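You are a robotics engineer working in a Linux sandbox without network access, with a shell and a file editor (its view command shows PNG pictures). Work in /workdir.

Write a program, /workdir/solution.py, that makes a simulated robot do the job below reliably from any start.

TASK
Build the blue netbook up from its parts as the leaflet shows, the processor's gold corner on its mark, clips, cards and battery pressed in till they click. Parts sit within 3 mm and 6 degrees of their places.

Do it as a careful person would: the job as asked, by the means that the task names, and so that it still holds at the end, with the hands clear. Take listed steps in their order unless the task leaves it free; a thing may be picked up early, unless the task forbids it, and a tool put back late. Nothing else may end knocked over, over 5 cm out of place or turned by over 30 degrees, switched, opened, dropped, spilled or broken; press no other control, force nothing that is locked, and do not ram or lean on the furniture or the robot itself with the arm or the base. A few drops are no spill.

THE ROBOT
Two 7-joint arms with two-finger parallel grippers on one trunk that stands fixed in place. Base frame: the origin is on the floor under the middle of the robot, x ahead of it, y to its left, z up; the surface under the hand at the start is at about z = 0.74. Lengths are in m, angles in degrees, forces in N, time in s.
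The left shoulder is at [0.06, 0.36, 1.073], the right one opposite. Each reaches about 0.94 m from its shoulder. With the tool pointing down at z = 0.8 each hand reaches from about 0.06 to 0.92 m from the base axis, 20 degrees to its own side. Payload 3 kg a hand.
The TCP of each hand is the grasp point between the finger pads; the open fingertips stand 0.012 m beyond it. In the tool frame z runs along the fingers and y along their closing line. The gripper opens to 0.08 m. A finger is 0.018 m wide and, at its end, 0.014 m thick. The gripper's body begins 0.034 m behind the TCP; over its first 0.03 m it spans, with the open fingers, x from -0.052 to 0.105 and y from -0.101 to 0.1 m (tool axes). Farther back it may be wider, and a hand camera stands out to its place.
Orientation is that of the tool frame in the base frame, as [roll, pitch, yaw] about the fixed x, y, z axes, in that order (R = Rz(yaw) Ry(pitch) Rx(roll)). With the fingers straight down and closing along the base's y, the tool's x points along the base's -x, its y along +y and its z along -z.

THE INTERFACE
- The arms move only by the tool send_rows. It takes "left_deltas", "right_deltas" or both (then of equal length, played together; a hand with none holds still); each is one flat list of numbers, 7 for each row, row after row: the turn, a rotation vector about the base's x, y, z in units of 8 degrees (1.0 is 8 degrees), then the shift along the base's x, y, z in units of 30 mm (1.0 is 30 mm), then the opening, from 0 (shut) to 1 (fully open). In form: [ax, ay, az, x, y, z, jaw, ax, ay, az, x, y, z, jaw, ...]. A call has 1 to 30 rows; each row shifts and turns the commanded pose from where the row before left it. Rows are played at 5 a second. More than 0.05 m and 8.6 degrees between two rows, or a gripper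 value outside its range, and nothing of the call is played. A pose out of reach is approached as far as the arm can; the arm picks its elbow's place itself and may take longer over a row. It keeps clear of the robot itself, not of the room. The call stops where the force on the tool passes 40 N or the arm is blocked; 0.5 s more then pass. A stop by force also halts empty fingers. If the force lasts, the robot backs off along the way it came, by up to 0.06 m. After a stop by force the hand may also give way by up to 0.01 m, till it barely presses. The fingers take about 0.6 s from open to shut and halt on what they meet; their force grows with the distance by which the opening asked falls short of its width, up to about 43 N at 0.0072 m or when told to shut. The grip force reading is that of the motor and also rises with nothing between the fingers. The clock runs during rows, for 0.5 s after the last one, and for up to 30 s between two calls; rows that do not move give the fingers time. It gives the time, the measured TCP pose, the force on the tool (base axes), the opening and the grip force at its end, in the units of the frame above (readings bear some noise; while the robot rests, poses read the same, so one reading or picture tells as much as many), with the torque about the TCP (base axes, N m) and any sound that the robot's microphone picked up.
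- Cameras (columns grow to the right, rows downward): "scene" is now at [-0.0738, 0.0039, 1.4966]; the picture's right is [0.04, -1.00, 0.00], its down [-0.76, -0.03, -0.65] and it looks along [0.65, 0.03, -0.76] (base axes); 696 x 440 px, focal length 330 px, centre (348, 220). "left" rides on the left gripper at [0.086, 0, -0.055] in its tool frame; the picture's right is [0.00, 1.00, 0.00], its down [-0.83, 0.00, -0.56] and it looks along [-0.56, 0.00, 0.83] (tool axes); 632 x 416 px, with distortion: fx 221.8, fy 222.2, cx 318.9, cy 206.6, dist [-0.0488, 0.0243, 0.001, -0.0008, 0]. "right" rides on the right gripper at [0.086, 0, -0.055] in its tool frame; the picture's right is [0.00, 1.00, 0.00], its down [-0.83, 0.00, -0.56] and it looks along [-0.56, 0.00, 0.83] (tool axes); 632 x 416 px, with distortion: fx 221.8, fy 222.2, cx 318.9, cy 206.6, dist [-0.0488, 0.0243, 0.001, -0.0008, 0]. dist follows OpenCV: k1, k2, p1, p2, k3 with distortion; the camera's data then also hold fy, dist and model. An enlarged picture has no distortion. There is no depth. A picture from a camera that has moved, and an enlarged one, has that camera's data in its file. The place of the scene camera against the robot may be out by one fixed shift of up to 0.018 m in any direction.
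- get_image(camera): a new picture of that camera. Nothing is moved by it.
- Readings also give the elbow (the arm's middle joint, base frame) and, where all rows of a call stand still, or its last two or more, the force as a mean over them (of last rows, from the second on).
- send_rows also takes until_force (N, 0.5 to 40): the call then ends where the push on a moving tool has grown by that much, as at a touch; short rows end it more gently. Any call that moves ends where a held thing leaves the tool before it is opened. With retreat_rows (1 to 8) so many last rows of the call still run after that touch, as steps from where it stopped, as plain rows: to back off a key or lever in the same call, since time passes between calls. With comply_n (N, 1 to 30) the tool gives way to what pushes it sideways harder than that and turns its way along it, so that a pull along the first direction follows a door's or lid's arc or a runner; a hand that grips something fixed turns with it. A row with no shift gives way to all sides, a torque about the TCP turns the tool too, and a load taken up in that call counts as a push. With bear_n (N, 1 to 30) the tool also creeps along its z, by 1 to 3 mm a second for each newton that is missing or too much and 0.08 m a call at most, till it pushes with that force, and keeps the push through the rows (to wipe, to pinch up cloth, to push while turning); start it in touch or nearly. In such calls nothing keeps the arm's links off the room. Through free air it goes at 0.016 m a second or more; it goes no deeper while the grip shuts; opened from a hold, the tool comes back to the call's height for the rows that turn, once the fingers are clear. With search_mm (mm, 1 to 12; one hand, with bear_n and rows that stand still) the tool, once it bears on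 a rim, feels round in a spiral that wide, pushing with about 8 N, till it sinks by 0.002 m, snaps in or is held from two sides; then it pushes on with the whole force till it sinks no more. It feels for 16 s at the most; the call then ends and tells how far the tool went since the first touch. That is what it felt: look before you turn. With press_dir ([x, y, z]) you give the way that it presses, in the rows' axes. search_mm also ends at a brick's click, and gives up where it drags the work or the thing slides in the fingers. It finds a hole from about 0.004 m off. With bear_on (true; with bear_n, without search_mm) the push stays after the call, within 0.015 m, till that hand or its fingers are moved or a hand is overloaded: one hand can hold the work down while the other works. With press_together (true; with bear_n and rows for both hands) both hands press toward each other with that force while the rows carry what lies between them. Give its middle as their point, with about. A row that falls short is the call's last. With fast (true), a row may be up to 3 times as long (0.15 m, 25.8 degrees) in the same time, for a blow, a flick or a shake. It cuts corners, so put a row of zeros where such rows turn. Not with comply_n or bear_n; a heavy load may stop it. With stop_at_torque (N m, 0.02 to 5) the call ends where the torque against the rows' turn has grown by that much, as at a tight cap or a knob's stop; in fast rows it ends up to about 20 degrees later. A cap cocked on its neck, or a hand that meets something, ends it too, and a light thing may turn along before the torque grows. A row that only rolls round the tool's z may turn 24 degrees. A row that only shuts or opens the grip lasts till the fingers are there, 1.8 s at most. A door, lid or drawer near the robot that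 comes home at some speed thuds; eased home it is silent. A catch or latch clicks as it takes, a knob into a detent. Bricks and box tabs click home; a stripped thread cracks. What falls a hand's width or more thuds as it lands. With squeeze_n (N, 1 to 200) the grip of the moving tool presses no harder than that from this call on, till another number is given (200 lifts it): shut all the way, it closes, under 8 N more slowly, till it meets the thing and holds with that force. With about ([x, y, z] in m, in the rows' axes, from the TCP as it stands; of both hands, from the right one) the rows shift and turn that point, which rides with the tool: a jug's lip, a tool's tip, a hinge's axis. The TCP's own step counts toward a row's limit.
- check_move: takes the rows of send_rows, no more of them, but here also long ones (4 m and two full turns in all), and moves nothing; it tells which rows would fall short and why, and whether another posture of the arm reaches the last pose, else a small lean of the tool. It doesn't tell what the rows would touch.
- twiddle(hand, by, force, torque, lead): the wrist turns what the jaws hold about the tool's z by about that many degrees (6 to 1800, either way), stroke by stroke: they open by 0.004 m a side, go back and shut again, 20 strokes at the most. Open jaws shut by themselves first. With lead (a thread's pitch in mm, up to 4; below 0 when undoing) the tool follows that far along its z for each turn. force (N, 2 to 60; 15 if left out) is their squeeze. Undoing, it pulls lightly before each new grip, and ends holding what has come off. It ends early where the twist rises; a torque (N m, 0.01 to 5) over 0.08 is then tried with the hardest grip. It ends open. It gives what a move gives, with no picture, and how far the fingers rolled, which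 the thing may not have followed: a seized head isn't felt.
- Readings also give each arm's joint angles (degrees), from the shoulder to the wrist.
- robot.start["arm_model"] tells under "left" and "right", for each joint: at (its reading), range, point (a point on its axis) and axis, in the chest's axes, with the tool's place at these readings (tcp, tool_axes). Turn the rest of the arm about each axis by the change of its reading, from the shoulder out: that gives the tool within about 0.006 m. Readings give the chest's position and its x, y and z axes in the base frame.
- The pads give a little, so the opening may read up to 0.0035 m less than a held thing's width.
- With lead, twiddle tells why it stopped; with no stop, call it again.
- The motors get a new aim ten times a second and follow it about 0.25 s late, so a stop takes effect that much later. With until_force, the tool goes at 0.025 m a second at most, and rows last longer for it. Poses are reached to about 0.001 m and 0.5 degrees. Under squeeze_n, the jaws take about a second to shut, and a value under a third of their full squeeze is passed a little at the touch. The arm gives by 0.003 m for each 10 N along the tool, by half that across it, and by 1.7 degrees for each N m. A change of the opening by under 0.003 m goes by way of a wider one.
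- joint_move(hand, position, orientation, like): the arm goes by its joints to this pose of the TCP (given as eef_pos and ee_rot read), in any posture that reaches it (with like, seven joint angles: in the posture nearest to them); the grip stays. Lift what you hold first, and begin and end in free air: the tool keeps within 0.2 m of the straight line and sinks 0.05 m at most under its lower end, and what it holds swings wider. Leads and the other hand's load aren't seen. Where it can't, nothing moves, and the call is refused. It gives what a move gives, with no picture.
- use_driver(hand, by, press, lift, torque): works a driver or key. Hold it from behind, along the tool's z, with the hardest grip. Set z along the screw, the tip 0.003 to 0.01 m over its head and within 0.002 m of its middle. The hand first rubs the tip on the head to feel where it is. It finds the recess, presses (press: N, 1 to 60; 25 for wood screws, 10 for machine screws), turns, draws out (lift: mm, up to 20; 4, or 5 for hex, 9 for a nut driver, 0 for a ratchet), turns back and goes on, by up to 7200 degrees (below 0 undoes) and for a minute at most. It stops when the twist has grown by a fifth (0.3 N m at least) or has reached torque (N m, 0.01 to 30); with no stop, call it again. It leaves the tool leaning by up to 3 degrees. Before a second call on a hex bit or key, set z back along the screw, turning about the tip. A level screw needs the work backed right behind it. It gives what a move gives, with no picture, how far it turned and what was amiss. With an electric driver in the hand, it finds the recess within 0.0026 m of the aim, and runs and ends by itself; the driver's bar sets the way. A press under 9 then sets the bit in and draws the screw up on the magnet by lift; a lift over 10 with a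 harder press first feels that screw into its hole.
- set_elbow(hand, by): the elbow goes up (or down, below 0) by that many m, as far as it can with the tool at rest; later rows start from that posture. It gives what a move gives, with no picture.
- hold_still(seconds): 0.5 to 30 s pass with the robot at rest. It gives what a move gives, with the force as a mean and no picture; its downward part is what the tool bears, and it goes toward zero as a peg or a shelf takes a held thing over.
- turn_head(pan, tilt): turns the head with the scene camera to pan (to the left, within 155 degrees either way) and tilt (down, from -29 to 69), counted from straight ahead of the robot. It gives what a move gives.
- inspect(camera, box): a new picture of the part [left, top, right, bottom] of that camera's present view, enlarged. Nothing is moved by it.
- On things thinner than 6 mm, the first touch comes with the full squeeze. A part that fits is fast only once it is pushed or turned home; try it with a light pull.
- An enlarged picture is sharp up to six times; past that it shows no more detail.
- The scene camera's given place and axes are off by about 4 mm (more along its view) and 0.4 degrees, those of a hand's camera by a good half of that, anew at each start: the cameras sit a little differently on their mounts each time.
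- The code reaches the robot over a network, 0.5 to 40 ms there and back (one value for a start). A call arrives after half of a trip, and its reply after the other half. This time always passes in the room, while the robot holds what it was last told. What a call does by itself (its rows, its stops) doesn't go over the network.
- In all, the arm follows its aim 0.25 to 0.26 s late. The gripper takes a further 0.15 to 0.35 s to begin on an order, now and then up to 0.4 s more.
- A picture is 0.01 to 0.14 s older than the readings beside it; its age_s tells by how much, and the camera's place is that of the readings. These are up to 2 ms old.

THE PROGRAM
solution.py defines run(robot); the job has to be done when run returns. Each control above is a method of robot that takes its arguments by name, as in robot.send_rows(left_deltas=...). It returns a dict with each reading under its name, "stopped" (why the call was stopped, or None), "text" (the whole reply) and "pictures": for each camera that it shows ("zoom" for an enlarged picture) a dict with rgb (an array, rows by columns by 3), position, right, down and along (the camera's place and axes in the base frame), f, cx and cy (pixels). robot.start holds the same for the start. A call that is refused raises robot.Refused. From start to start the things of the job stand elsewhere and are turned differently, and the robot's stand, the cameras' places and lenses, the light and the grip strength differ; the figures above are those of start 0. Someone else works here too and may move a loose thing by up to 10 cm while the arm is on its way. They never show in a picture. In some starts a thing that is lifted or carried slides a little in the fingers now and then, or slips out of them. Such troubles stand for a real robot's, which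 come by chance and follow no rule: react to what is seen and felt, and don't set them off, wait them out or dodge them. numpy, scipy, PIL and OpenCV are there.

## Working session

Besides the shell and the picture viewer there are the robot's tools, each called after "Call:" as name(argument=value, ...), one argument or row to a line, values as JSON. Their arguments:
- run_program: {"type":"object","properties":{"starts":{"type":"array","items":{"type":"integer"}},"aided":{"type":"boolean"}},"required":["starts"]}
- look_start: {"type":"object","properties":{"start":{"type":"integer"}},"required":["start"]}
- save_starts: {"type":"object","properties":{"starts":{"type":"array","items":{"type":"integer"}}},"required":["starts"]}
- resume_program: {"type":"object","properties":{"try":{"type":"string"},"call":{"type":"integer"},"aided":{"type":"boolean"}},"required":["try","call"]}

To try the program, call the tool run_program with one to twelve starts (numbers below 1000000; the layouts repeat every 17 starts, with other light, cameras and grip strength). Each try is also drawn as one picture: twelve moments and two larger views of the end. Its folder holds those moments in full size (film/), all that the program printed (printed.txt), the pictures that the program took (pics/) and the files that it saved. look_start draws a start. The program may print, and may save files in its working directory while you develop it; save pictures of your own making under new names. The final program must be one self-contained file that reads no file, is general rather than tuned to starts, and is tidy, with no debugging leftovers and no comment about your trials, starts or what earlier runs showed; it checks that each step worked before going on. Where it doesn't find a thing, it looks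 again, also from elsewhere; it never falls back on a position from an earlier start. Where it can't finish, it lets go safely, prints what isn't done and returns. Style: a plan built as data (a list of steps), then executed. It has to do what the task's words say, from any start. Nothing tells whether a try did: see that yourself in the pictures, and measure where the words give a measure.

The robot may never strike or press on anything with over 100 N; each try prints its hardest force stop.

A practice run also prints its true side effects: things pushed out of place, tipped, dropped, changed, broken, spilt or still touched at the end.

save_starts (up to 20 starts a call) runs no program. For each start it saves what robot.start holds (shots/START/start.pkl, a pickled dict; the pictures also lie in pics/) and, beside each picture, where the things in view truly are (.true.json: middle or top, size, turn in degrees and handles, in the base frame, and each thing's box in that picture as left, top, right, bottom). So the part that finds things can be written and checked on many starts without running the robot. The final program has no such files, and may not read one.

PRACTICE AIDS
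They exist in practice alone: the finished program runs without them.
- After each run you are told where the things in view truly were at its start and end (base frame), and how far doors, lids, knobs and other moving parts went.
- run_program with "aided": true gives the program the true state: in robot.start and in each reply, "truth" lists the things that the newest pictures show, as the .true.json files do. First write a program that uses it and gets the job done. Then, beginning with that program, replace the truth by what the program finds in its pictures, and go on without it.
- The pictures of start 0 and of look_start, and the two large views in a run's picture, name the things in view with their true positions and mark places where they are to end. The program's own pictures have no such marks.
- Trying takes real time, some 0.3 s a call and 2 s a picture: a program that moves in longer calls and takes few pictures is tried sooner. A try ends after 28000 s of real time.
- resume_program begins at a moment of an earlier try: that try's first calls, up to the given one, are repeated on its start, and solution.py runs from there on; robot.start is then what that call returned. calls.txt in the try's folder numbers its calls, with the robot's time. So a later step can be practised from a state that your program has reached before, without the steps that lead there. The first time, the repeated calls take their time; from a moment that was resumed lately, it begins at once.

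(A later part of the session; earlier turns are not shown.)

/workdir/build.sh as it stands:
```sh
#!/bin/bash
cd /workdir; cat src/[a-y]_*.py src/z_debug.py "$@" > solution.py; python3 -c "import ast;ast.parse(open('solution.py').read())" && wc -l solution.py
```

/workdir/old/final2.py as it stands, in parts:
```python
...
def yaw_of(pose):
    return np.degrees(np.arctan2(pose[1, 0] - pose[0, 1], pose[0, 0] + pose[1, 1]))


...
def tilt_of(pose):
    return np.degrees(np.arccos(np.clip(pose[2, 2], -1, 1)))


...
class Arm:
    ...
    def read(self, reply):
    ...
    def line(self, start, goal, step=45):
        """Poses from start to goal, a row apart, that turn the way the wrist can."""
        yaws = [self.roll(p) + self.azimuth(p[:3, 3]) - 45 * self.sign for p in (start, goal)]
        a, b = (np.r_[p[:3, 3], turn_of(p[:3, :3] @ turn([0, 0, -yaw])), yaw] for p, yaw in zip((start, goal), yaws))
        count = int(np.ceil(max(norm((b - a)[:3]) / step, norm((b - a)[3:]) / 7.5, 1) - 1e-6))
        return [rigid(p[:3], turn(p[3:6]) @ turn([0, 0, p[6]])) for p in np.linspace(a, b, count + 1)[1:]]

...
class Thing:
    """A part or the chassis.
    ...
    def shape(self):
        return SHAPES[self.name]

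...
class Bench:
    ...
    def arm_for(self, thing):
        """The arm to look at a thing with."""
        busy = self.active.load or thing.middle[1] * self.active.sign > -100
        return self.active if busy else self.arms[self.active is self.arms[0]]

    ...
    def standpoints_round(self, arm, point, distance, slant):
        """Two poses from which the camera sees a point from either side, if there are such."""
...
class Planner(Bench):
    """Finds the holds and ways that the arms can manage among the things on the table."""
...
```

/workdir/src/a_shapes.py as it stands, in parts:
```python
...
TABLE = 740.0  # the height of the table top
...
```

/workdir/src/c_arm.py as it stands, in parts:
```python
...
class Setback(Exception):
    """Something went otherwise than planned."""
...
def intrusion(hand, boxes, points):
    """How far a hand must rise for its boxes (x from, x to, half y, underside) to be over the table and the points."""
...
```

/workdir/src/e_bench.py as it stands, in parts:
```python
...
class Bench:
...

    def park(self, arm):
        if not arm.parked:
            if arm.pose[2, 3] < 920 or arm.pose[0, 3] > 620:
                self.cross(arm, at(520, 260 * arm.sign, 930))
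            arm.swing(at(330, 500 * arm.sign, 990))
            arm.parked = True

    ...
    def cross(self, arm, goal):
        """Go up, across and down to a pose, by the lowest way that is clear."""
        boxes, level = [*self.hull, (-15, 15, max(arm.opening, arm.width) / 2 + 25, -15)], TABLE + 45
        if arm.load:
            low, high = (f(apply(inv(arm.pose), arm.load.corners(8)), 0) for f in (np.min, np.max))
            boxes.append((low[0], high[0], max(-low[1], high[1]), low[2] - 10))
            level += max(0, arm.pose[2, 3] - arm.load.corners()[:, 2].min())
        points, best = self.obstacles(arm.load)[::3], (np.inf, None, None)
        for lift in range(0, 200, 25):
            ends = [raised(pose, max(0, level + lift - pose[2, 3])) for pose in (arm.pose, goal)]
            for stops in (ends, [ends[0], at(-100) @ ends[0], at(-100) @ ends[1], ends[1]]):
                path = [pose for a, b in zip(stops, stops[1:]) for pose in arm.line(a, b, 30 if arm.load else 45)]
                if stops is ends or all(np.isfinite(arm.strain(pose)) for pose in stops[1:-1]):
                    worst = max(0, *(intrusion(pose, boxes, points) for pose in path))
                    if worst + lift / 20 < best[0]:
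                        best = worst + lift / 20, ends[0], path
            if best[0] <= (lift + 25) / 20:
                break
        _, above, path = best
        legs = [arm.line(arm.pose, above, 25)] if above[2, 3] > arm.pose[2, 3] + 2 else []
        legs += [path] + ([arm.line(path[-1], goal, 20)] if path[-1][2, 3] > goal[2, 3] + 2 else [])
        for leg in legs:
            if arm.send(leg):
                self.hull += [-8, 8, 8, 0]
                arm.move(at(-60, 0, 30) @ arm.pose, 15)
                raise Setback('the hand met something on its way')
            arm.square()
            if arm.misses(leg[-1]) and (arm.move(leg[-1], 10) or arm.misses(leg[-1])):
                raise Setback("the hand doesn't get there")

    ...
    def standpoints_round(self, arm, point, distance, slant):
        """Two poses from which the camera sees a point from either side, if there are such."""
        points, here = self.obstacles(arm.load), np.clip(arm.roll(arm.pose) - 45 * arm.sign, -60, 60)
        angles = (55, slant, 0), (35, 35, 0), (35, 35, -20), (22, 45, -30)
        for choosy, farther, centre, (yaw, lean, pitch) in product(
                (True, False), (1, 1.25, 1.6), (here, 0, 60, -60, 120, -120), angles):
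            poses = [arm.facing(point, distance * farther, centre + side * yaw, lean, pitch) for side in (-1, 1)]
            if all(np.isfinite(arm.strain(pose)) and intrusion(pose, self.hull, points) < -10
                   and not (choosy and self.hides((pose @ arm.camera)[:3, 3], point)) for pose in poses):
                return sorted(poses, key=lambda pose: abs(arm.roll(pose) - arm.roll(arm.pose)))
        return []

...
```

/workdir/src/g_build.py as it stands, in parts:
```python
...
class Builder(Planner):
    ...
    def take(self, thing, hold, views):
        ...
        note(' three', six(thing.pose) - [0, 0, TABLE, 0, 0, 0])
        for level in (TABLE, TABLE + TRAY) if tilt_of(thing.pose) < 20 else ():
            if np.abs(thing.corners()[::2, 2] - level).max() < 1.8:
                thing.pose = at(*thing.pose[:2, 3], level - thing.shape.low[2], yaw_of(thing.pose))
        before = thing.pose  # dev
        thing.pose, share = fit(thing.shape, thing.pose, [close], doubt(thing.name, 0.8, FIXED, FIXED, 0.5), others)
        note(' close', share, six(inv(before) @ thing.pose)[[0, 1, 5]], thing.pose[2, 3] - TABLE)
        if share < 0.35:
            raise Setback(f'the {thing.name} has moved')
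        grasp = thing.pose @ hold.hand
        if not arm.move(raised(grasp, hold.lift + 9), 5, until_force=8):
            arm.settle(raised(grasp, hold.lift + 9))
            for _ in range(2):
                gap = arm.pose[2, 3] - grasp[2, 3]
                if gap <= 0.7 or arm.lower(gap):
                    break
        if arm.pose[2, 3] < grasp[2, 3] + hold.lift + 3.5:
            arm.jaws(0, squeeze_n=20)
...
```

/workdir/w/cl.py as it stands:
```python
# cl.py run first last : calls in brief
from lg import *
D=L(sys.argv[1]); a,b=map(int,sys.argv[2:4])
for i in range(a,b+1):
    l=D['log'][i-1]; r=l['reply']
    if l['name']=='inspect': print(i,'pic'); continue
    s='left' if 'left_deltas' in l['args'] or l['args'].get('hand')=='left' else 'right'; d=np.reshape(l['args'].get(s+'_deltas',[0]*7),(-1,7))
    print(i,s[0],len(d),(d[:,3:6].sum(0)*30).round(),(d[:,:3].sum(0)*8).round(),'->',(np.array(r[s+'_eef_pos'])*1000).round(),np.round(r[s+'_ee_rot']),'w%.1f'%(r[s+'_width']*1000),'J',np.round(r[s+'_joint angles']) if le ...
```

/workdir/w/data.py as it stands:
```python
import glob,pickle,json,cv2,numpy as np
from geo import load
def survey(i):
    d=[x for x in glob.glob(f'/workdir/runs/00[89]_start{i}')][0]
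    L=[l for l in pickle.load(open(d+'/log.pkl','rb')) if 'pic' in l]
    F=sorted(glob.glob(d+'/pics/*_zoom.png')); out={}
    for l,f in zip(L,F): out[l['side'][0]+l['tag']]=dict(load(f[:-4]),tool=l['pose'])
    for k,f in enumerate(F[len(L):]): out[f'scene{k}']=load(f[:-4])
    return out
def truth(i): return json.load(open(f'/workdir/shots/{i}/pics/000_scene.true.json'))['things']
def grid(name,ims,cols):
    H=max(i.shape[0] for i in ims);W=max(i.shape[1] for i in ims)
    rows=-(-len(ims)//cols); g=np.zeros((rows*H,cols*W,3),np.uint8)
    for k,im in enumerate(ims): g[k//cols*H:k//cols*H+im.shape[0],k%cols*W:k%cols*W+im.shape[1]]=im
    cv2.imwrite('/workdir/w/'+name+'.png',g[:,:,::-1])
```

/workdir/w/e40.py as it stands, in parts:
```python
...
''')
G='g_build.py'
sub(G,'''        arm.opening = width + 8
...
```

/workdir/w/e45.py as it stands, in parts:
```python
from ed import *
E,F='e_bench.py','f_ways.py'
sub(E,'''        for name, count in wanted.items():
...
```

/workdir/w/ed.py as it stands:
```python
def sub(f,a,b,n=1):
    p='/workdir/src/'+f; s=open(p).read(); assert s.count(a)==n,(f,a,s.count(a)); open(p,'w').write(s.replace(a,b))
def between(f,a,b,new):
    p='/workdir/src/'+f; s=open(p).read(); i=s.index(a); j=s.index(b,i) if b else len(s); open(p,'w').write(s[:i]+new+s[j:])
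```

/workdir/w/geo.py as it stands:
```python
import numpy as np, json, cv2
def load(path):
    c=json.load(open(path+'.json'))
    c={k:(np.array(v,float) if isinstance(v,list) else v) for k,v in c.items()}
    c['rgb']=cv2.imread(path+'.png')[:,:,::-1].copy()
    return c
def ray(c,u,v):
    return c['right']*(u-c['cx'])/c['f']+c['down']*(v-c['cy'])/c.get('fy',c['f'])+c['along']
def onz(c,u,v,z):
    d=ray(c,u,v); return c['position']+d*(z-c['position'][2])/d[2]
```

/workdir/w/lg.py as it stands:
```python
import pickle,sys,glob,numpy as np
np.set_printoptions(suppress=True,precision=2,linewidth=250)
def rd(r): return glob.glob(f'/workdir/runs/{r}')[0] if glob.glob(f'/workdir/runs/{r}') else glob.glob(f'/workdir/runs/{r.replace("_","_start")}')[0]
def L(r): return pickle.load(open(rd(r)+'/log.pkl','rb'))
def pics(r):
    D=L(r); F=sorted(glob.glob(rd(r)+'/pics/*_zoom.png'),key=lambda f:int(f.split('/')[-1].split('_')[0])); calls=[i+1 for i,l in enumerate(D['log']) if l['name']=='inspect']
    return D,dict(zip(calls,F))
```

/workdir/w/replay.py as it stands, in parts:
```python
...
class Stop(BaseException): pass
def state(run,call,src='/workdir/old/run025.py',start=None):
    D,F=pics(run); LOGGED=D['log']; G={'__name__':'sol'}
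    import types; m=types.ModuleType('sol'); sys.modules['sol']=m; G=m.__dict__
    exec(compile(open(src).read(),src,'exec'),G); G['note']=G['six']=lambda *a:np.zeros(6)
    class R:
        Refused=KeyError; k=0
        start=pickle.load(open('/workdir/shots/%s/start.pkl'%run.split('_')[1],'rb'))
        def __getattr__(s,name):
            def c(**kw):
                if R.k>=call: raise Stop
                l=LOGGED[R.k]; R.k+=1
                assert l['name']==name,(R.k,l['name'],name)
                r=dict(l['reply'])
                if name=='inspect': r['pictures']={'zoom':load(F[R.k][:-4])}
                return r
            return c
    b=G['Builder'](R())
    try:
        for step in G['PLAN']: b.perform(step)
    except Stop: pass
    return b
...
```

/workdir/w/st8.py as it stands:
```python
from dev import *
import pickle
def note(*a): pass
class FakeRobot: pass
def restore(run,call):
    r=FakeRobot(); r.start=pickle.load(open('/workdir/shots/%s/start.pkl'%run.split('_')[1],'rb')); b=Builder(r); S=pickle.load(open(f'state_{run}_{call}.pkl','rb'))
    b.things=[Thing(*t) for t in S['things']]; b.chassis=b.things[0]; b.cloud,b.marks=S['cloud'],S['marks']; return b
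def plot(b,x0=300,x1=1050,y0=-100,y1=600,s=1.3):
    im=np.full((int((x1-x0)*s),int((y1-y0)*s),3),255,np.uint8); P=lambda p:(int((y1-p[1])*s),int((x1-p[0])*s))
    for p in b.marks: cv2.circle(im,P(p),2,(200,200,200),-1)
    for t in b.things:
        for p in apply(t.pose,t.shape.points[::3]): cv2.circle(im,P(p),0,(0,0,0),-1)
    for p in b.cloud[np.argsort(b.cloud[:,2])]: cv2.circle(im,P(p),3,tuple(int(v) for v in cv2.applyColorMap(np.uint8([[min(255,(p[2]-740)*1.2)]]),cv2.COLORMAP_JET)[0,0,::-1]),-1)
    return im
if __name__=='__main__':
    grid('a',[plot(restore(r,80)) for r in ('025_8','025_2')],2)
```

```bash
cd /workdir/w; python3 cl.py 028_65 374 420; grep -n "^ 3[7-9][0-9]\|^ 4[01][0-9]" ../runs/028_start65/notes.txt | cut -c1-200; python3 cl.py 028_65 310 326;python3 cl.py 028_31 305 326
```

```text
374 pic
375 r 6 [ -84. -233.    9.] [ 0. -0. 35.] -> [ 504. -242.  856.] [-180.    0. -109.] w14.1 J    
376 r 1 [0 0 0] [0 0 0] -> [ 504. -242.  856.] [-180.    0. -109.] w14.1 J    
377 pic
378 r 15 [  2. -13.   0.] [   0.    0. -110.] -> [ 504. -254.  857.] [180.   0. 141.] w14.1 J    
379 r 1 [0 0 0] [0 0 0] -> [ 504. -254.  857.] [180.   0. 141.] w14.1 J    
380 pic
381 r 7 [ -5.   4. -60.] [ -8.  -3. -49.] -> [ 498. -252.  796.] [-179.    8.   92.] w38.3 J    
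382 r 1 [ 0.  1. -2.] [ 0. -0. -0.] -> [ 499. -250.  794.] [-180.    8.   92.] w38.3 J    
383 r 1 [0 0 0] [0 0 0] -> [ 499. -250.  794.] [-180.    8.   92.] w38.3 J    
384 pic
385 r 5 [ -0.  -0. -21.] [-0. -0. -0.] -> [ 498. -251.  774.] [-180.    8.   92.] w38.3 J    
386 r 10 [  0.   0. -10.] [0. 0. 0.] -> [ 498. -252.  764.] [-180.    8.   92.] w38.3 J    
387 r 1 [0. 0. 0.] [0. 0. 0.] -> [ 498. -252.  764.] [-180.    8.   92.] w29.4 J    
388 r 3 [ 0.  0. 15.] [0. 0. 0.] -> [ 498. -251.  780.] [-180.    8.   91.] w29.4 J    
389 r 1 [ 0.  0. 19.] [0. 0. 0.] -> [ 498. -251.  798.] [-180.    8.   92.] w29.4 J    
390 r 24 [ 67. 139.   0.] [ 16.   0. 178.] -> [ 566. -114.  798.] [180.   8. -90.] w29.4 J    
391 r 1 [-1.  2. -4.] [-0. -0.  0.] -> [ 565. -111.  794.] [-180.    8.  -89.] w29.4 J    
392 r 1 [0 0 0] [0 0 0] -> [ 565. -111.  794.] [-180.    8.  -89.] w29.4 J    
393 pic
394 pic
395 r 4 [  0.  -1. -19.] [ 0.  0. -0.] -> [ 565. -112.  776.] [180.   8. -89.] w29.4 J    
396 r 1 [0 0 0] [0 0 0] -> [ 565. -112.  776.] [180.   8. -89.] w29.4 J    
397 pic
398 pic
399 r 5 [ 0.  0. -5.] [0. 0. 0.] -> [ 565. -111.  771.] [180.   8. -89.] w29.4 J    
400 r 1 [0. 0. 0.] [0. 0. 0.] -> [ 566. -111.  771.] [180.   8. -89.] w42.2 J  stopped in row 1 (right hand): the force on the tool passed its limit   
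401 r 5 [ 0.  0. 35.] [0. 0. 0.] -> [ 565. -112.  806.] [180.   8. -89.] w32.9 J    
402 r 7 [-7.  4. 55.] [-8. -4. 50.] -> [ 558. -108.  862.] [-180.   -0.  -39.] w32.9 J    
403 r 1 [0 0 0] [0 0 0] -> [ 558. -108.  862.] [-180.   -0.  -39.] w32.9 J    
404 pic
405 pic
406 r 15 [14. -1. -0.] [   0.    0. -110.] -> [ 573. -107.  862.] [ 180.    0. -149.] w32.9 J    
407 r 1 [0 0 0] [0 0 0] -> [ 572. -108.  861.] [ 180.    0. -149.] w32.9 J    
408 pic
409 pic
410 r 3 [ -7.  -6. -64.] [ -0.   1. -15.] -> [ 565. -116.  798.] [ 180.   -1. -164.] w10.4 J    
411 r 1 [  0.   2. -18.] [-0.  0. -0.] -> [ 565. -112.  780.] [ 179.   -2. -164.] w0.0 J    
412 r 1 [-0. -2.  0.] [ 0. -0.  0.] -> [ 565. -113.  779.] [ 180.   -1. -164.] w0.0 J    
413 r 1 [ 0. -1.  1.] [0. 0. 0.] -> [ 565. -115.  780.] [ 179.   -1. -164.] w0.0 J    
414 r 1 [ 0.  1. -1.] [0. 0. 0.] -> [ 565. -114.  779.] [ 180.   -1. -164.] w0.0 J    
415 r 12 [  0.   0. -12.] [0. 0. 0.] -> [ 565. -114.  773.] [ 180.   -1. -164.] w0.0 J  stopped in row 9 (right hand): the force on the tool changed by as muc snap 
416 r 3 [ 0.  0. 30.] [0. 0. 0.] -> [ 565. -114.  803.] [ 180.   -1. -164.] w0.0 J    
417 r 8 [ 7. -5. 60.] [ -1.  -1. -55.] -> [ 572. -118.  864.] [180.   0. 140.] w0.0 J    
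418 r 1 [0 0 0] [0 0 0] -> [ 572. -118.  864.] [180.   0. 141.] w0.0 J    
419 pic
420 pic
123: 374  511   follow 0.98 [ 0.6   0.13 -0.06]
124: 374  511  examine clip 0.89 [570.31 -17.61  21.17   0.54  -1.74 165.41] 1.25 0.61
125: 374  511  seat clip [ 0.09  0.13  0.83 -1.15 -0.5  -0.  ] True
126: 374  511 STEP memory module (-70, 6, 4)
127: 380  520  examine memory module 0.99 [ 498.83 -249.86   10.72   -0.37    0.3   -88.5 ] 0.43 0.61
128: 380  520  move right 3.07 (0, 0, 0.3, 0, 30) 8.00 0 1.30
129: 384  525  three [ 498.83 -249.92   10.95   -0.35    0.47  -88.6 ]
130: 384  525  close 0.88 [0.05 0.08 0.04] 11.00
131: 387  530  grip -0.60 [ 1.   -0.6  -0.57 -0.19 -0.2   0.06] [-0.2 -0.7 -0.3]
132: 394  539   in hand 0.85 [-0.05  0.24  0.13 -0.    0.18 -0.01]
133: 394  539   follow 0.90 [0.27 0.03 0.04]
134: 398  543   in hand 0.82 [-0.08  0.25  0.12 -0.06  0.12 -0.06]
135: 398  543   follow 0.88 [ 0.12  0.11 -0.01]
136: 399  545   lower 1.30 [0.57 0.03 1.98 0.14 0.1  0.16] [ 0.8 -0.1  0.6] ['snap'] 2
137: 409  556   follow 0.89 [-0.41 -0.16  0.  ]
138: 409  556  examine memory module 0.95 [ 564.91 -113.61   16.8     1.13    0.94   90.6 ] 1.32 0.57
139: 409  556  seat memory module [ 0.08  0.12  1.12  1.29 -0.14  0.22] False
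140: 415  564  touch [-0.66  0.33  1.43  0.51  0.87  0.21] [ 0.7  0.  -0.1] ['snap'] 3
310 pic
311 r 9 [ -39. -363.  -21.] [-0.  0. 16.] -> [ 545. -426.  827.] [-180.   -0. -129.] w14.4 J    
312 r 1 [0 0 0] [0 0 0] -> [ 545. -425.  827.] [-180.   -0. -129.] w14.4 J    
313 pic
314 r 1 [ 0.  0. 20.] [0. 0. 0.] -> [ 545. -425.  848.] [-180.   -0. -129.] w14.4 J    
315 r 15 [ -1. -27.  -1.] [   0.   -0. -110.] -> [ 545. -449.  846.] [180.   0. 121.] w14.4 J    
316 r 2 [ -1.  -3. -19.] [0. 0. 0.] -> [ 544. -454.  828.] [-180.   -0.  121.] w14.4 J    
317 r 1 [0 0 0] [0 0 0] -> [ 544. -454.  828.] [-180.   -0.  121.] w14.4 J    
318 pic
319 r 1 [ 0.  0. 20.] [0. 0. 0.] -> [ 543. -453.  848.] [-180.   -0.  121.] w20.1 J    
320 r 21 [-9. 16. -3.] [-32.  36. 142.] -> [ 536. -437.  845.] [-178.  -30.  -91.] w20.1 J    
321 r 3 [ -2.  -0. -59.] [ 0. -0. -0.] -> [ 532. -437.  786.] [-178.  -30.  -91.] w20.1 J    
322 r 1 [0 0 0] [0 0 0] -> [ 532. -437.  786.] [-178.  -30.  -91.] w20.1 J    
323 pic
324 r 1 [ 0.  0. 10.] [0. 0. 0.] -> [ 534. -438.  795.] [-178.  -30.  -91.] w20.1 J    
325 r 14 [14. 14. 32.] [ 31.  -9. -42.] -> [ 548. -423.  827.] [ 180.    0. -134.] w20.1 J    
326 r 1 [0 0 0] [0 0 0] -> [ 548. -423.  826.] [ 180.    0. -134.] w20.1 J    
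305 pic
306 r 9 [ -38. -361.  -21.] [-0.  0. 16.] -> [ 547. -423.  827.] [ 180.    0. -129.] w15.0 J    
307 r 1 [0 0 0] [0 0 0] -> [ 547. -423.  828.] [ 180.   -0. -129.] w15.0 J    
308 pic
309 r 1 [ 0.  0. 20.] [0. 0. 0.] -> [ 547. -423.  847.] [ 180.   -0. -129.] w15.0 J    
310 r 15 [ -4. -30.   0.] [   0.   -0. -110.] -> [ 542. -454.  846.] [-180.   -0.  121.] w15.0 J    
311 r 2 [  1.   1. -20.] [-0. -0.  0.] -> [ 544. -453.  827.] [-180.    0.  121.] w15.2 J    
312 r 1 [0 0 0] [0 0 0] -> [ 544. -453.  827.] [-180.    0.  121.] w15.3 J    
313 pic
314 r 1 [ 0.  0. 20.] [0. 0. 0.] -> [ 544. -452.  846.] [-180.    0.  121.] w0.1 J    
315 r 25 [-10.  15.  -1.] [-51.  24. 170.] -> [ 533. -438.  845.] [-179.  -31.  -60.] w0.1 J    
316 r 4 [  1.   1. -77.] [ 0. -0. -0.] -> [ 534. -437.  768.] [-178.  -31.  -61.] w0.1 J    
317 r 12 [  0.   0. -12.] [0. 0. 0.] -> [ 534. -437.  761.] [-178.  -31.  -61.] w0.1 J  stopped in row 9 (right hand): the force on the tool changed by as muc  
318 r 19 [ 0. 40.  0.] [0. 0. 0.] -> [ 534. -397.  755.] [-178.  -31.  -61.] w0.1 J    
319 r 3 [ 0.  0. 30.] [0. 0. 0.] -> [ 534. -395.  784.] [-178.  -31.  -61.] w0.1 J    
320 r 1 [ 0.  0. 11.] [0. 0. 0.] -> [ 534. -396.  796.] [-178.  -31.  -61.] w0.1 J    
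321 r 5 [-5. 16. 31.] [28. 15. -8.] -> [ 530. -379.  828.] [-180.   -0.  -69.] w0.1 J    
322 r 1 [0 0 0] [0 0 0] -> [ 530. -379.  827.] [-180.   -0.  -69.] w0.1 J    
323 pic
324 r 15 [ 23. -18.  -0.] [   0.    0. -110.] -> [ 552. -398.  827.] [-180.    0. -180.] w0.1 J    
325 r 1 [0 0 0] [0 0 0] -> [ 552. -398.  827.] [-180.    0. -180.] w0.1 J    
326 pic
```

Call:
save_starts(
  starts=[65,31,70,48,53],
)

```text
shots/65: start.pkl, pics/000_scene.true.json, pics/000_right.true.json, pics/000_left.true.json
shots/31: start.pkl, pics/000_scene.true.json, pics/000_right.true.json, pics/000_left.true.json
shots/70: start.pkl, pics/000_scene.true.json, pics/000_right.true.json, pics/000_left.true.json
shots/48: start.pkl, pics/000_scene.true.json, pics/000_right.true.json, pics/000_left.true.json
shots/53: start.pkl, pics/000_scene.true.json, pics/000_right.true.json, pics/000_left.true.json
```

```bash
cd /workdir; cp runs/028_start65/solution.py old/run028.py; cd w; sed -i "s#src='/workdir/old/run025.py'#src=None#; s#    D,F=pics(run); LOGGED#    src=src or rd(run)+'/solution.py'\n    D,F=pics(run); LOGGED#" replay.py; head -12 ../runs/028_start65/notes.txt | cut -c1-160; for r in 028_65 028_31; do OMP_NUM_THREADS=1 python3 replay.py $r 85; done; cat dev.py; cat ../shots/start65/pics/*scene.true.json | head -c 1500
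```

```text
   0    0 STEP main board (0, -10, 11.6)
  29   29 tuned left 0.33 [ 3.09 -1.06  0.76 -0.03  0.07  0.02] [561.15 -44.76 740.    -0.     0.01  90.19]
  66   75 tuned right 0.33 [ 2.51  1.98 -4.53 -0.19  0.13  0.11] [561.05 -44.7  740.    -0.     0.01  90.2 ]
  72   82   seen clock cell 1.97 [ 614. -294.  752.   -0.    0.    0.]
  72   82   seen clip 1.96 [ 684. -176.  740.   -0.    0.    0.]
  72   82   seen clip 1.92 [ 535. -437.  740.   -0.   -0.    0.]
  72   82   seen storage card 1.87 [ 556. -245.  751.    0.   -0.  -88.]
  72   82   seen wireless card 1.84 [ 558. -335.  751.   -0.   -0.  -88.]
  72   82   seen memory module 1.82 [ 501. -344.  751.   -0.   -0.  -88.]
  72   82   seen memory module 1.77 [ 499. -250.  751.   -0.    0.  -89.]
  72   82   seen fan 1.74 [684. 148. 740.  -0.  -0. -83.]
  72   82   seen fan 1.66 [ 674.  230.  741.   -0.    0. -152.]
10099 5450 ['chassis', 'clock cell', 'clip', 'clip', 'storage card', 'wireless card', 'memory module', 'memory module', 'fan', 'fan', 'speaker', 'main board', 'speaker', 'USB board', 'processor', 'heat sink', 'battery']
9282 7120 ['chassis', 'clip', 'clock cell', 'clip', 'storage card', 'wireless card', 'memory module', 'memory module', 'fan', 'fan', 'speaker', 'main board', 'speaker', 'heat sink', 'processor', 'USB board', 'battery']
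import sys,glob,time
import numpy as np
np.set_printoptions(suppress=True,precision=2,linewidth=200)
for f in sorted(glob.glob('/workdir/src/[a-y]_*.py')): exec(compile(open(f).read(),f,'exec'))
from data import survey,truth,grid,load
NAMES={'chassis':'chassis','main board':'main board','processor':'processor','fan':'fan','heat sink':'heat sink','clip':'clip','memory module':'memory','wireless card':'wireless','storage card':'storage','clock cell':'cell','USB board':'usb','speaker':'speaker','battery':'battery'}
RESTS={'chassis':0,'main board':11,'processor':11,'fan':0,'heat sink':8,'clip':0,'memory module':11,'wireless card':11,'storage card':11,'clock cell':11,'USB board':11,'speaker':0,'battery':0}
def overlay(view,items,others=(),zoom=1,crop=None):
    im=np.clip(view.rgb,0,255).astype(np.uint8)
    im=cv2.resize(im,None,fx=zoom,fy=zoom,interpolation=cv2.INTER_CUBIC); allp=[]
    for shape,pose in items:
        e=Edges(shape,pose,view,others)
        if not len(e.points): continue
        e.measure(pose,2); m=e.misses(pose); px=view.project(apply(pose,e.points)); allp.append(px)
        for p,w,mm in zip(px,e.weights,m):
            q=((p+.5)*zoom-.5).round().astype(int)
            cv2.circle(im,tuple(map(int,q)),1 if zoom>1.5 else 0,(0,255,0) if w>.5 and abs(mm)<1 else (255,255,0) if w>.5 else (255,0,255),-1)
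    if crop and allp:
        p=np.vstack(allp)*zoom; a=np.maximum(p.min(0)-crop,0).astype(int); b=(p.max(0)+crop).astype(int); im=im[a[1]:b[1],a[0]:b[0]]
    return im
def six(T): return np.r_[T[:3,3],turn_of(T[:3,:3])]
NOM=rigid([85.6,0,-54.4],turn([0,-34.25,0])@np.array([[0,-1,0],[1,0,0],[0,0,1.]]))
TIPS=rigid([0,0,12.3],np.diag([-1.,1,-1]))
def gain_of(p):
    v=hv(p); g=np.stack(np.meshgrid(np.arange(330,800,10),np.arange(-400,400,10),[740]),-1).reshape(1,-1,3); px=v.project(g)
    return np.array(GROUND)/np.median(v.sample(px)[v.holds(px)],0)
def hv(p,gain=1,mount=np.eye(4),w=0,eef=True):
    H=p['tool']@TIPS
    return View(p,p['tool']@NOM,mount,gain,[(FINGER,H@at(0,0,0,a)@at(0,w/2)) for a in (0,180)])
def refine(name,obs,solids,minn=25,thr=0.25,reach=4):
    """obs: (view,pose,others). per edge segment: outward and z displacement"""
    shape=SHAPES[name]; seg=[]; spacing=np.clip(shape.radius/35,0.6,2.5); info={}
    for si,(top,bottom,col) in enumerate(solids):
        for li,loop in enumerate((top,bottom) if top[0,2]-bottom[0,2]>0.5 else (top,)):
            for k,(a,b) in enumerate(zip(loop,np.roll(loop,1,axis=0))):
                n=max(1,round(norm(b-a)/spacing)); o=np.cross(b-a,[0,0,1]); o/=norm(o); o*=np.sign(o@((a+b)/2-loop.mean(0)))
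                key=(si,li,int(round(np.degrees(np.arctan2(o[1],o[0]))/90))%4); seg+=[(key,o)]*n; info.setdefault(key,[]).append((a+b)/2)
    tree=cKDTree(np.c_[shape.points,shape.tangents]); rows={}; cols={}
    for view,pose,others in obs:
        e=Edges(shape,pose,view,others)
        if len(e.points)<5: continue
        e.measure(pose,reach); m=-e.misses(pose); P=e.points.copy(); base=e.across(pose)
        idx=cKDTree(shape.points).query(P)[1]; O=np.array([seg[i][1] for i in idx])
        e.points=P+O*.1; jo=(e.across(pose)-base)*10; e.points=P+[0,0,.1]; jz=(e.across(pose)-base)*10; e.points=P
        sc=1/view.pixel_size(apply(pose,shape.middle))
        for i,w,a,b,c in zip(idx,e.weights,jo,jz,m): rows.setdefault(seg[i][0],[]).append((w,a/sc,b/sc,c/sc))
    for key in sorted(rows):
        r=np.array(rows[key]); ok=r[:,0]>.5
        if len(r)<minn: continue
        c=np.mean(info[key],0); tag='%2d %s %s at %s n=%d ok=%.2f'%(key[0],'tb'[key[1]],['+X','+Y','-X','-Y'][key[2]],np.round(c,1),len(r),ok.mean())
        if ok.sum()<10: print(tag); continue
        A,b=r[ok,1:3],r[ok,3]
        s=least_squares(lambda p:np.r_[A@p-b,p[1]*.04*np.sqrt(len(b))],[0,0],loss='soft_l1',f_scale=.15)
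        if np.abs(s.x).max()>thr or ok.mean()<.6: print(tag,'out %.2f up %.2f rms %.2f'%(*s.x,np.median(np.abs(s.fun))))
def colours(name,obs):
    shape=SHAPES[name]; acc={}
    for view,pose,others in obs:
        g=np.stack(np.meshgrid(np.arange(0,632,3.),np.arange(0,415,3.)),-1).reshape(-1,2); B=[(shape,pose),*others,*view.robot]
        cs=[cast(B,view.pose[:3,3],view.rays(g+d))[1] for d in ((0,0),(2,0),(-2,0),(0,2),(0,-2))]
        same=np.all([np.abs(c-cs[0]).sum(1)<1 for c in cs],0); px=view.rgb[g[:,1].astype(int),g[:,0].astype(int)]
        for c in np.unique(cs[0][same],axis=0):
            k=same&(cs[0]==c).all(1)
            if k.sum()>5: acc.setdefault(tuple(c.round().astype(int).tolist()),[]).append(np.median(px[k],0))
    for c,v in acc.items(): print('   colour',c,len(v),np.median(v,0).round(),'+-',np.std(v,0).round())cat: '../shots/start65/pics/*scene.true.json': No such file or directory
```

```bash
cd /workdir/w; ls ../shots | head -30; sed -i "s#run.split('_')\[1\]#run.split('_')[1]#" st8.py; cat > t50.py <<'E'
from st8 import *
from lg import *
ims=[]
for r in ('028_65','028_31'):
    b=restore(r,85); ims.append(plot(b,380,760,-700,-320,1.6))
    c=b.cloud; k=(c[:,0]>480)&(c[:,0]<720)&(c[:,1]<-430)&(c[:,1]>-620); print(len(c[k]),np.percentile(c[k,2],[10,50,90,99,100]))
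D,F=pics('028_65'); ks=[k for k in F if 35<k<80]; print(ks)
for k in ks[:8]:
    if k in (ks[1],ks[2],ks[3],ks[6]): ims.append(cv2.resize(cv2.imread(F[k])[...,::-1],(608,400)))
grid('a',ims,2)
E
python3 t50.py
```

```text
0
1
10
11
12
13
14
15
16
2
3
31
4
48
5
53
6
65
7
70
8
9
460 [809.5 815.  820.  820.  820. ]
411 [790. 815. 820. 820. 820.]
[41, 42, 43, 46, 49, 50, 51, 54, 57, 60, 63, 66, 69, 72, 75, 78]
```

View /workdir/w/a.png

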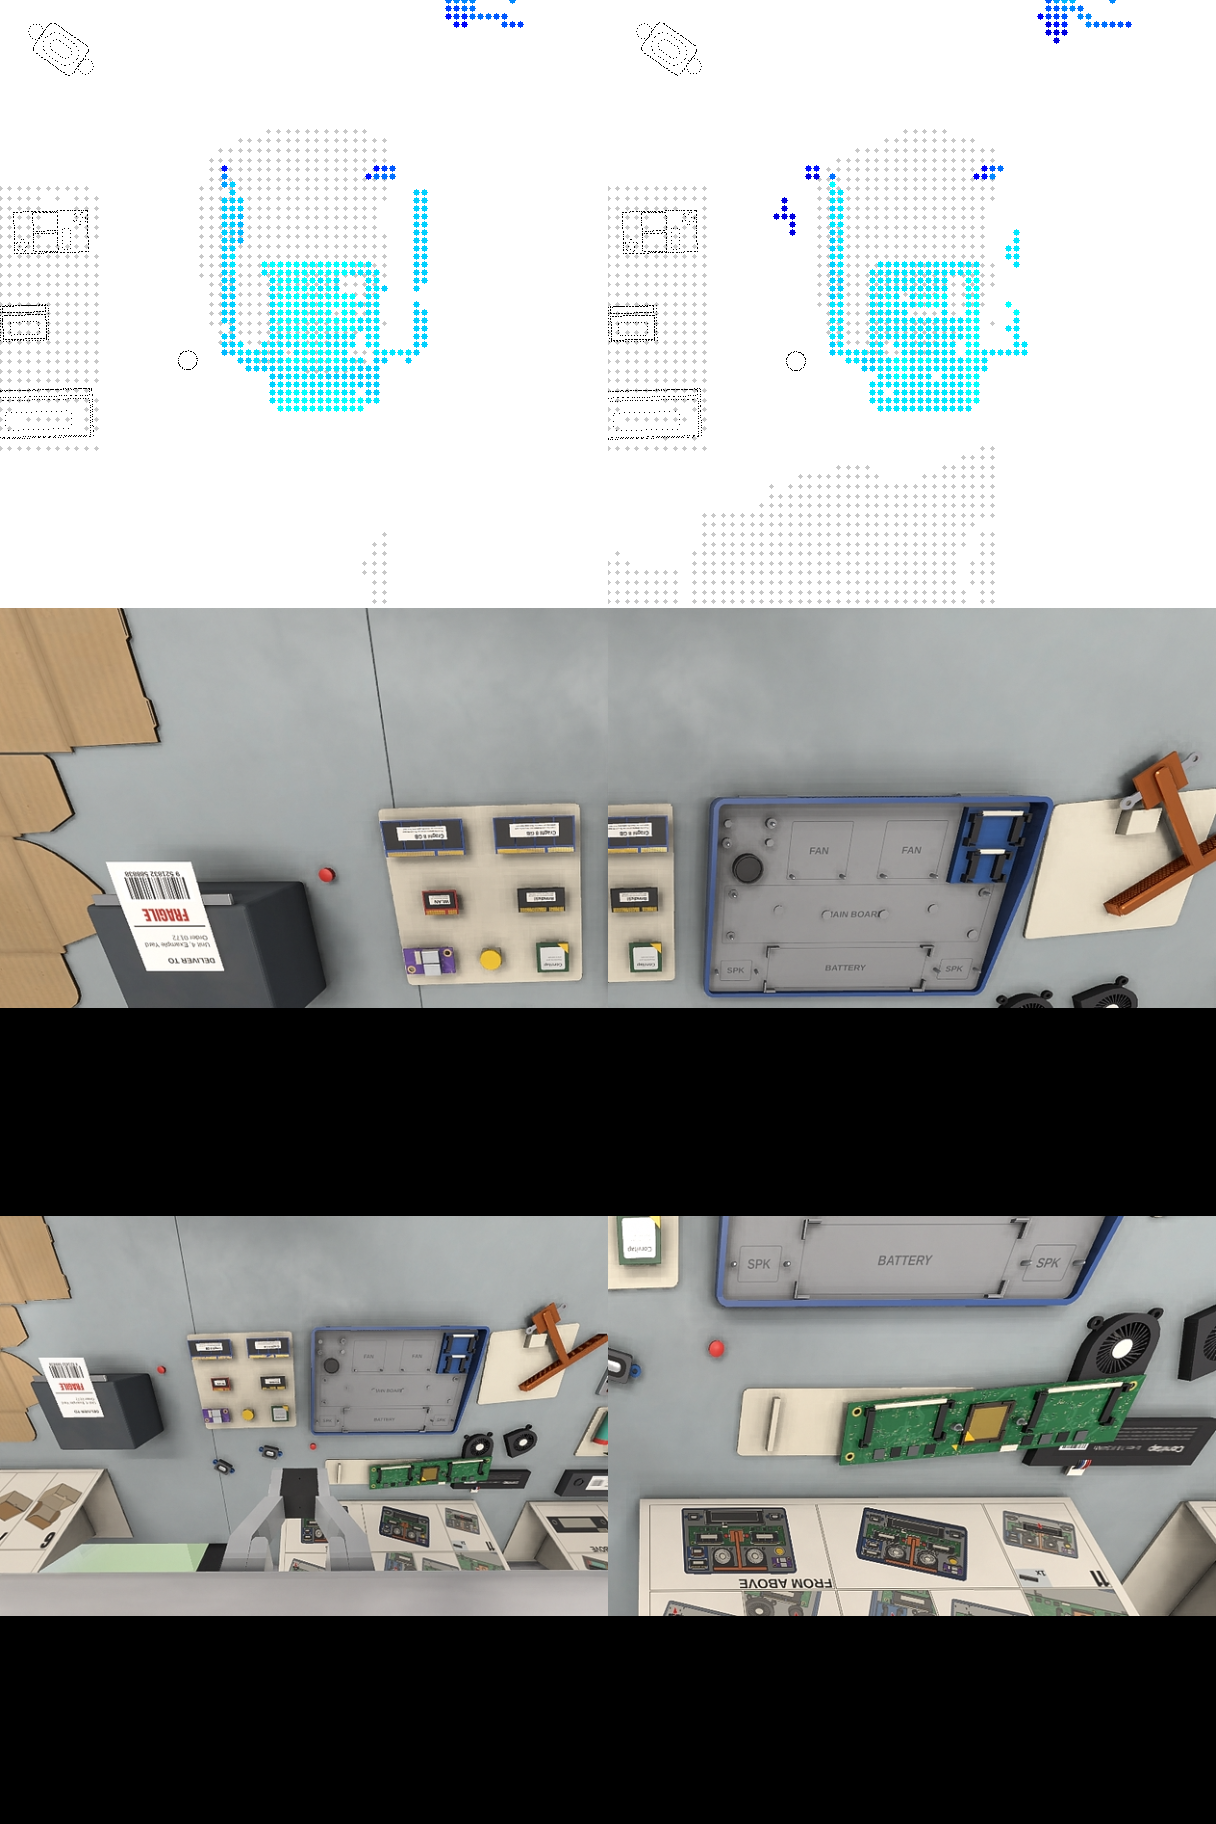

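```bash
cd /workdir/w; cat > e50.py <<'E'
from ed import *
sub('e_bench.py','''    def park(self, arm):
''','''    def room(self, arm):
        """The boxes that are to stay clear round a hand and its fingers in free air."""
        return [*self.hull, (-15, 15, max(arm.opening, arm.width) / 2 + 25, -15)]

    def park(self, arm):
''')
sub('e_bench.py','boxes, level = [*self.hull, (-15, 15, max(arm.opening, arm.width) / 2 + 25, -15)], TABLE + 45','boxes, level = self.room(arm), TABLE + 45')
sub('e_bench.py','intrusion(pose, self.hull, points) < -10','intrusion(pose, self.room(arm), points) < -10')
sub('g_build.py',"""            raise Setback(f'the {thing.name} has moved')
""","""            thing.failed[hold.grip] += 1
            raise Setback(f"the {thing.name} isn't seen under the hand")
""")
E
python3 e50.py; cat inject.py; cat ../src/d_plan.py; cat t45.py
```

```text
# DEV: let go of a carried part now and then (once a step at most), and go on after failed steps
_rng = np.random.default_rng(int(time.time() * 1000) % 100000); DROP_RATE = 0.55; DROPPED = [0]
_send = Arm.send
def _dropping(self, path, **options):
    if self.load and not DROPPED[0] and not options and len(path) > 4 and sys._getframe(1).f_code.co_name == 'cross' and norm((path[-1] - self.pose)[:2, 3]) > 60 and _rng.random() < DROP_RATE * (1 if self.load.shape.radius < 45 else 0.5):
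        DROPPED[0] = 1
        k = int(len(path) * _rng.uniform(0.3, 1) ** 0.45); load, self.load = self.load, None
        tools = [p @ inv(FINGERTIPS) for p in (self.pose, *path[:k + 1])]
        rows = [[*turn_of(b[:3, :3] @ a[:3, :3].T) / 8, *(b - a)[:3, 3] / 30, 0] for a, b in zip(tools, tools[1:])]
        for r in rows[-3:]: r[6] = min(1, (self.width + 8) / 80)
        for first in range(0, len(rows), 30): self.read(self.robot.send_rows(**{self.side + '_deltas': np.round(rows[first:first + 30], 6).ravel().tolist()}))
        note('INJECT', load.name, self.pose[:3, 3].round()); self.load = load; self.opening = 0
        _send(self, [self.pose]); return _send(self, [self.pose] * 3)
    return _send(self, path, **options)
Arm.send = _dropping
_perform = Builder.perform
def _perf(self, step):
    DROPPED[0] = 0
    if not _perform(self, step): note('STEP FAILED', step.part); print('STEP FAILED', step.part)
    return True
Builder.perform = _perf


# ---------------------------------------------------------------- the job

@dataclass(frozen=True)
class Kind:
    """What is known of a sort of part.

    grips: where the fingertips go (x, y, z), the yaw of their closing line from the part's y, and the width there.
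    top: where to press on it. rest: how high it is laid out.
    twins: in how many turns it looks much the same. turns: in how many it fits.
    perches: it stays on its seat only once it has clicked.
    """
    grips: tuple = ()
    top: tuple = ()
    rest: float = 0
    twins: int = 2
    turns: int = 1
    perches: bool = False


ROUND = 24  # the turns that are tried for a round part
KINDS = {
    'chassis': Kind(),
    'main board': Kind(((0, 0, 7.4, 90, 55.6), (0, 0, -1, 0, 56)), (0, 0, 5.4), rest=TRAY),
    'processor': Kind(((0, 0, 1.2, 0, 30), (0, 0, 1.2, 90, 30)), (0, 0, 3.4), rest=TRAY, twins=4),
    'fan': Kind(((0, 2, 4, 90, 52), (0, -4.2, 5, 90, 52), (0, 0, 4, 0, 50)), (0, 0, 10), twins=8),
    'heat sink': Kind(((0, 68, 1, 90, 9), (0, 50, 1, 90, 9), (0, 32, 1, 90, 9)), (0, 6, 4.2), rest=6, twins=1),
    'clip': Kind(((0, 0, 1, 0, 12),), (0, 0, 5.6), twins=1, turns=ROUND, perches=True),
    'memory module': Kind(((0, 0, 0.3, 0, 30), (0, 0, 0.3, 90, 68)), (0, 0, 3.6), rest=TRAY),
    'wireless card': Kind(((0, 0, 0.3, 0, 22), (0, 0, 0.3, 90, 30)), (0, 0, 3.6), rest=TRAY),
    'storage card': Kind(((0, 0, 0.3, 0, 22), (0, 0, 0.3, 90, 42)), (0, 0, 3.6), rest=TRAY),
    'clock cell': Kind(((0, 0, 0.8, 0, 20),), (0, 0, 3.2), rest=TRAY, twins=1, turns=ROUND),
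    'USB board': Kind(((-3.5, 0, 3.7, 90, 15.2), (-2, 0, 0.3, 0, 26)), (-2, 0, 6.9), rest=TRAY),
    'speaker': Kind(((0, 0, 4.5, 0, 22), (0, 0, 5, 90, 30)), (0, 0, 10), twins=1, turns=2),
    'battery': Kind(((0, 0, 5, 0, 42), (-25, 0, 5, 0, 42)), (0, 0, 10.4)),
}


@dataclass(frozen=True)
class Step:
    """One part to put in. seat: its place in its base. rim: how far over that its pins or guides begin."""
    part: str
    base: str
    seat: tuple
    rim: float
    click: bool = False


PLAN = [
    Step('main board', 'chassis', (0, -10, 11.6), 6.4),
    Step('processor', 'main board', (0, 0, 3.6), 1.8),
    Step('fan', 'chassis', (-40, 46.9, 10), 7.8),
    Step('fan', 'chassis', (40, 46.9, 10), 7.8),
    Step('heat sink', 'main board', (0, 0, 7.1), 6.1),
    Step('clip', 'main board', (-26, 0, 8.7), 4.5, click=True),
    Step('clip', 'main board', (26, 0, 8.7), 4.5, click=True),
    Step('memory module', 'main board', (-70, 6, 4), 2.6, click=True),
    Step('memory module', 'main board', (70, 6, 4), 2.6, click=True),
    Step('wireless card', 'chassis', (101, 35, 20), 2.6, click=True),
    Step('storage card', 'chassis', (101, 66, 20), 2.6, click=True),
    Step('clock cell', 'chassis', (-102, 34, 18), 2.2),
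    Step('USB board', 'chassis', (-103, 64, 17), 6.2),
    Step('speaker', 'chassis', (-105, -66, 10), 7.8),
    Step('speaker', 'chassis', (105, -66, 10), 7.8),
    Step('battery', 'chassis', (0, -64, 10), 4.5, click=True),
]
# offline: the planner on all cached layouts, old against new
import sys,types,pickle,time,glob,numpy as np,multiprocessing as mp
def mod(name,text):
    m=types.ModuleType(name); sys.modules[name]=m; exec(compile(text,name,'exec'),m.__dict__); m.note=m.six=lambda *a:np.zeros(6); return m
OLD=mod('o',open('/workdir/old/final1.py').read()); NEW=mod('n',''.join(open(f).read() for f in sorted(glob.glob('/workdir/src/[a-y]_*.py'))))
class R: pass
def job(a):
    i,M=a[0],(OLD,NEW)[a[1]]; r=R(); r.start=pickle.load(open(f'/workdir/shots/{i}/start.pkl','rb')); b=M.Planner(r)
    T,b.cloud,b.marks=pickle.load(open(f'/tmp/c{i}.pkl','rb')); b.things=[M.Thing(*t) for t in T]; b.chassis=b.things[0]; line=[]; t0=time.time()
    for step in M.PLAN:
        base=next(t for t in b.things if t.name==step.base); loose=[t for t in b.things if t.name==step.part and not t.built_in]
        if not loose: line.append('miss'); continue
        t=loose[0]; goal=base.pose@M.at(*step.seat); P,Q=b.picks(t,t.pose),b.places(t,goal); m=M.best_move(P,Q)
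        s='%.0f'%m.cost if m else 'NOPLACE' if not Q else 'relay' if P else 'drag' if b.drag(t) else 'hind' if b.hindrance(t) else 'NONE'
        if a[1] and not b.standpoints_round(b.arm_for(t),t.middle,150+.7*t.shape.radius,26): s+='NOVIEW'
        t.pose,t.built_in=goal,True
        if step.click and not b.touch(t,goal): s+='NOTOUCH'
        line.append('%5s'%s)
    return '%2d %s '%(i,'on'[a[1]])+' '.join(line)+' %.0fs'%(time.time()-t0)
if __name__=='__main__':
    with mp.Pool(2) as p:
        for r in p.imap(job,[(i,k) for i in range(17) for k in (0,1)]): print(r,flush=True)
```

```bash
cd /workdir/w; ls /tmp/c*.pkl | wc -l; cat > t51.py <<'E'
import sys,types,pickle,time,glob,numpy as np,multiprocessing as mp
def mod(name,text):
    m=types.ModuleType(name); sys.modules[name]=m; exec(compile(text,name,'exec'),m.__dict__); m.note=m.six=lambda *a:np.zeros(6); return m
OLD=mod('o',open('/workdir/old/final2.py').read()); NEW=mod('n',''.join(open(f).read() for f in sorted(glob.glob('/workdir/src/[a-y]_*.py'))))
class R: pass
def job(i):
    out=[]
    for M in OLD,NEW:
        r=R(); r.start=pickle.load(open(f'/workdir/shots/{i}/start.pkl','rb')); b=M.Planner(r)
        T,b.cloud,b.marks=pickle.load(open(f'/tmp/c{i}.pkl','rb')); b.things=[M.Thing(*t) for t in T]; b.chassis=b.things[0]; line=[]
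        for a in b.arms: a.opening=a.width=55
        for t in b.things[1:]:
            P=b.standpoints_round(b.arm_for(t),t.middle,150+.7*t.shape.radius,26)
            line.append((t.name,[(p[:3,3].round().astype(int).tolist(),round(M.yaw_of(p)),round(M.tilt_of(p))) for p in P]))
        out.append(line)
    return '\n'.join(f'{i} {a}\n   {b[1]}' for a,b in zip(*out) if a!=b)
if __name__=='__main__':
    with mp.Pool(2) as p:
        for r in p.imap(job,range(17)):
            if r: print(r,flush=True)
E
OMP_NUM_THREADS=1 python3 t51.py
```

```text
17
8 ('fan', [([841, 379, 854], 24, 30), ([842, 391, 854], -20, 30)])
   [([809, 389, 885], -4, 30), ([820, 355, 885], 40, 30)]
14 ('clip', [([543, -453, 815], -65, 0), ([548, -424, 815], 45, 0)])
   [([534, -435, 837], -47, 30), ([535, -435, 837], -91, 30)]
```

```bash
cd /workdir; sed -i 's/DROP_RATE = 0.55/DROP_RATE = 0.5/' w/inject.py; ./build.sh w/inject.py
```

```text
1812 solution.py
```

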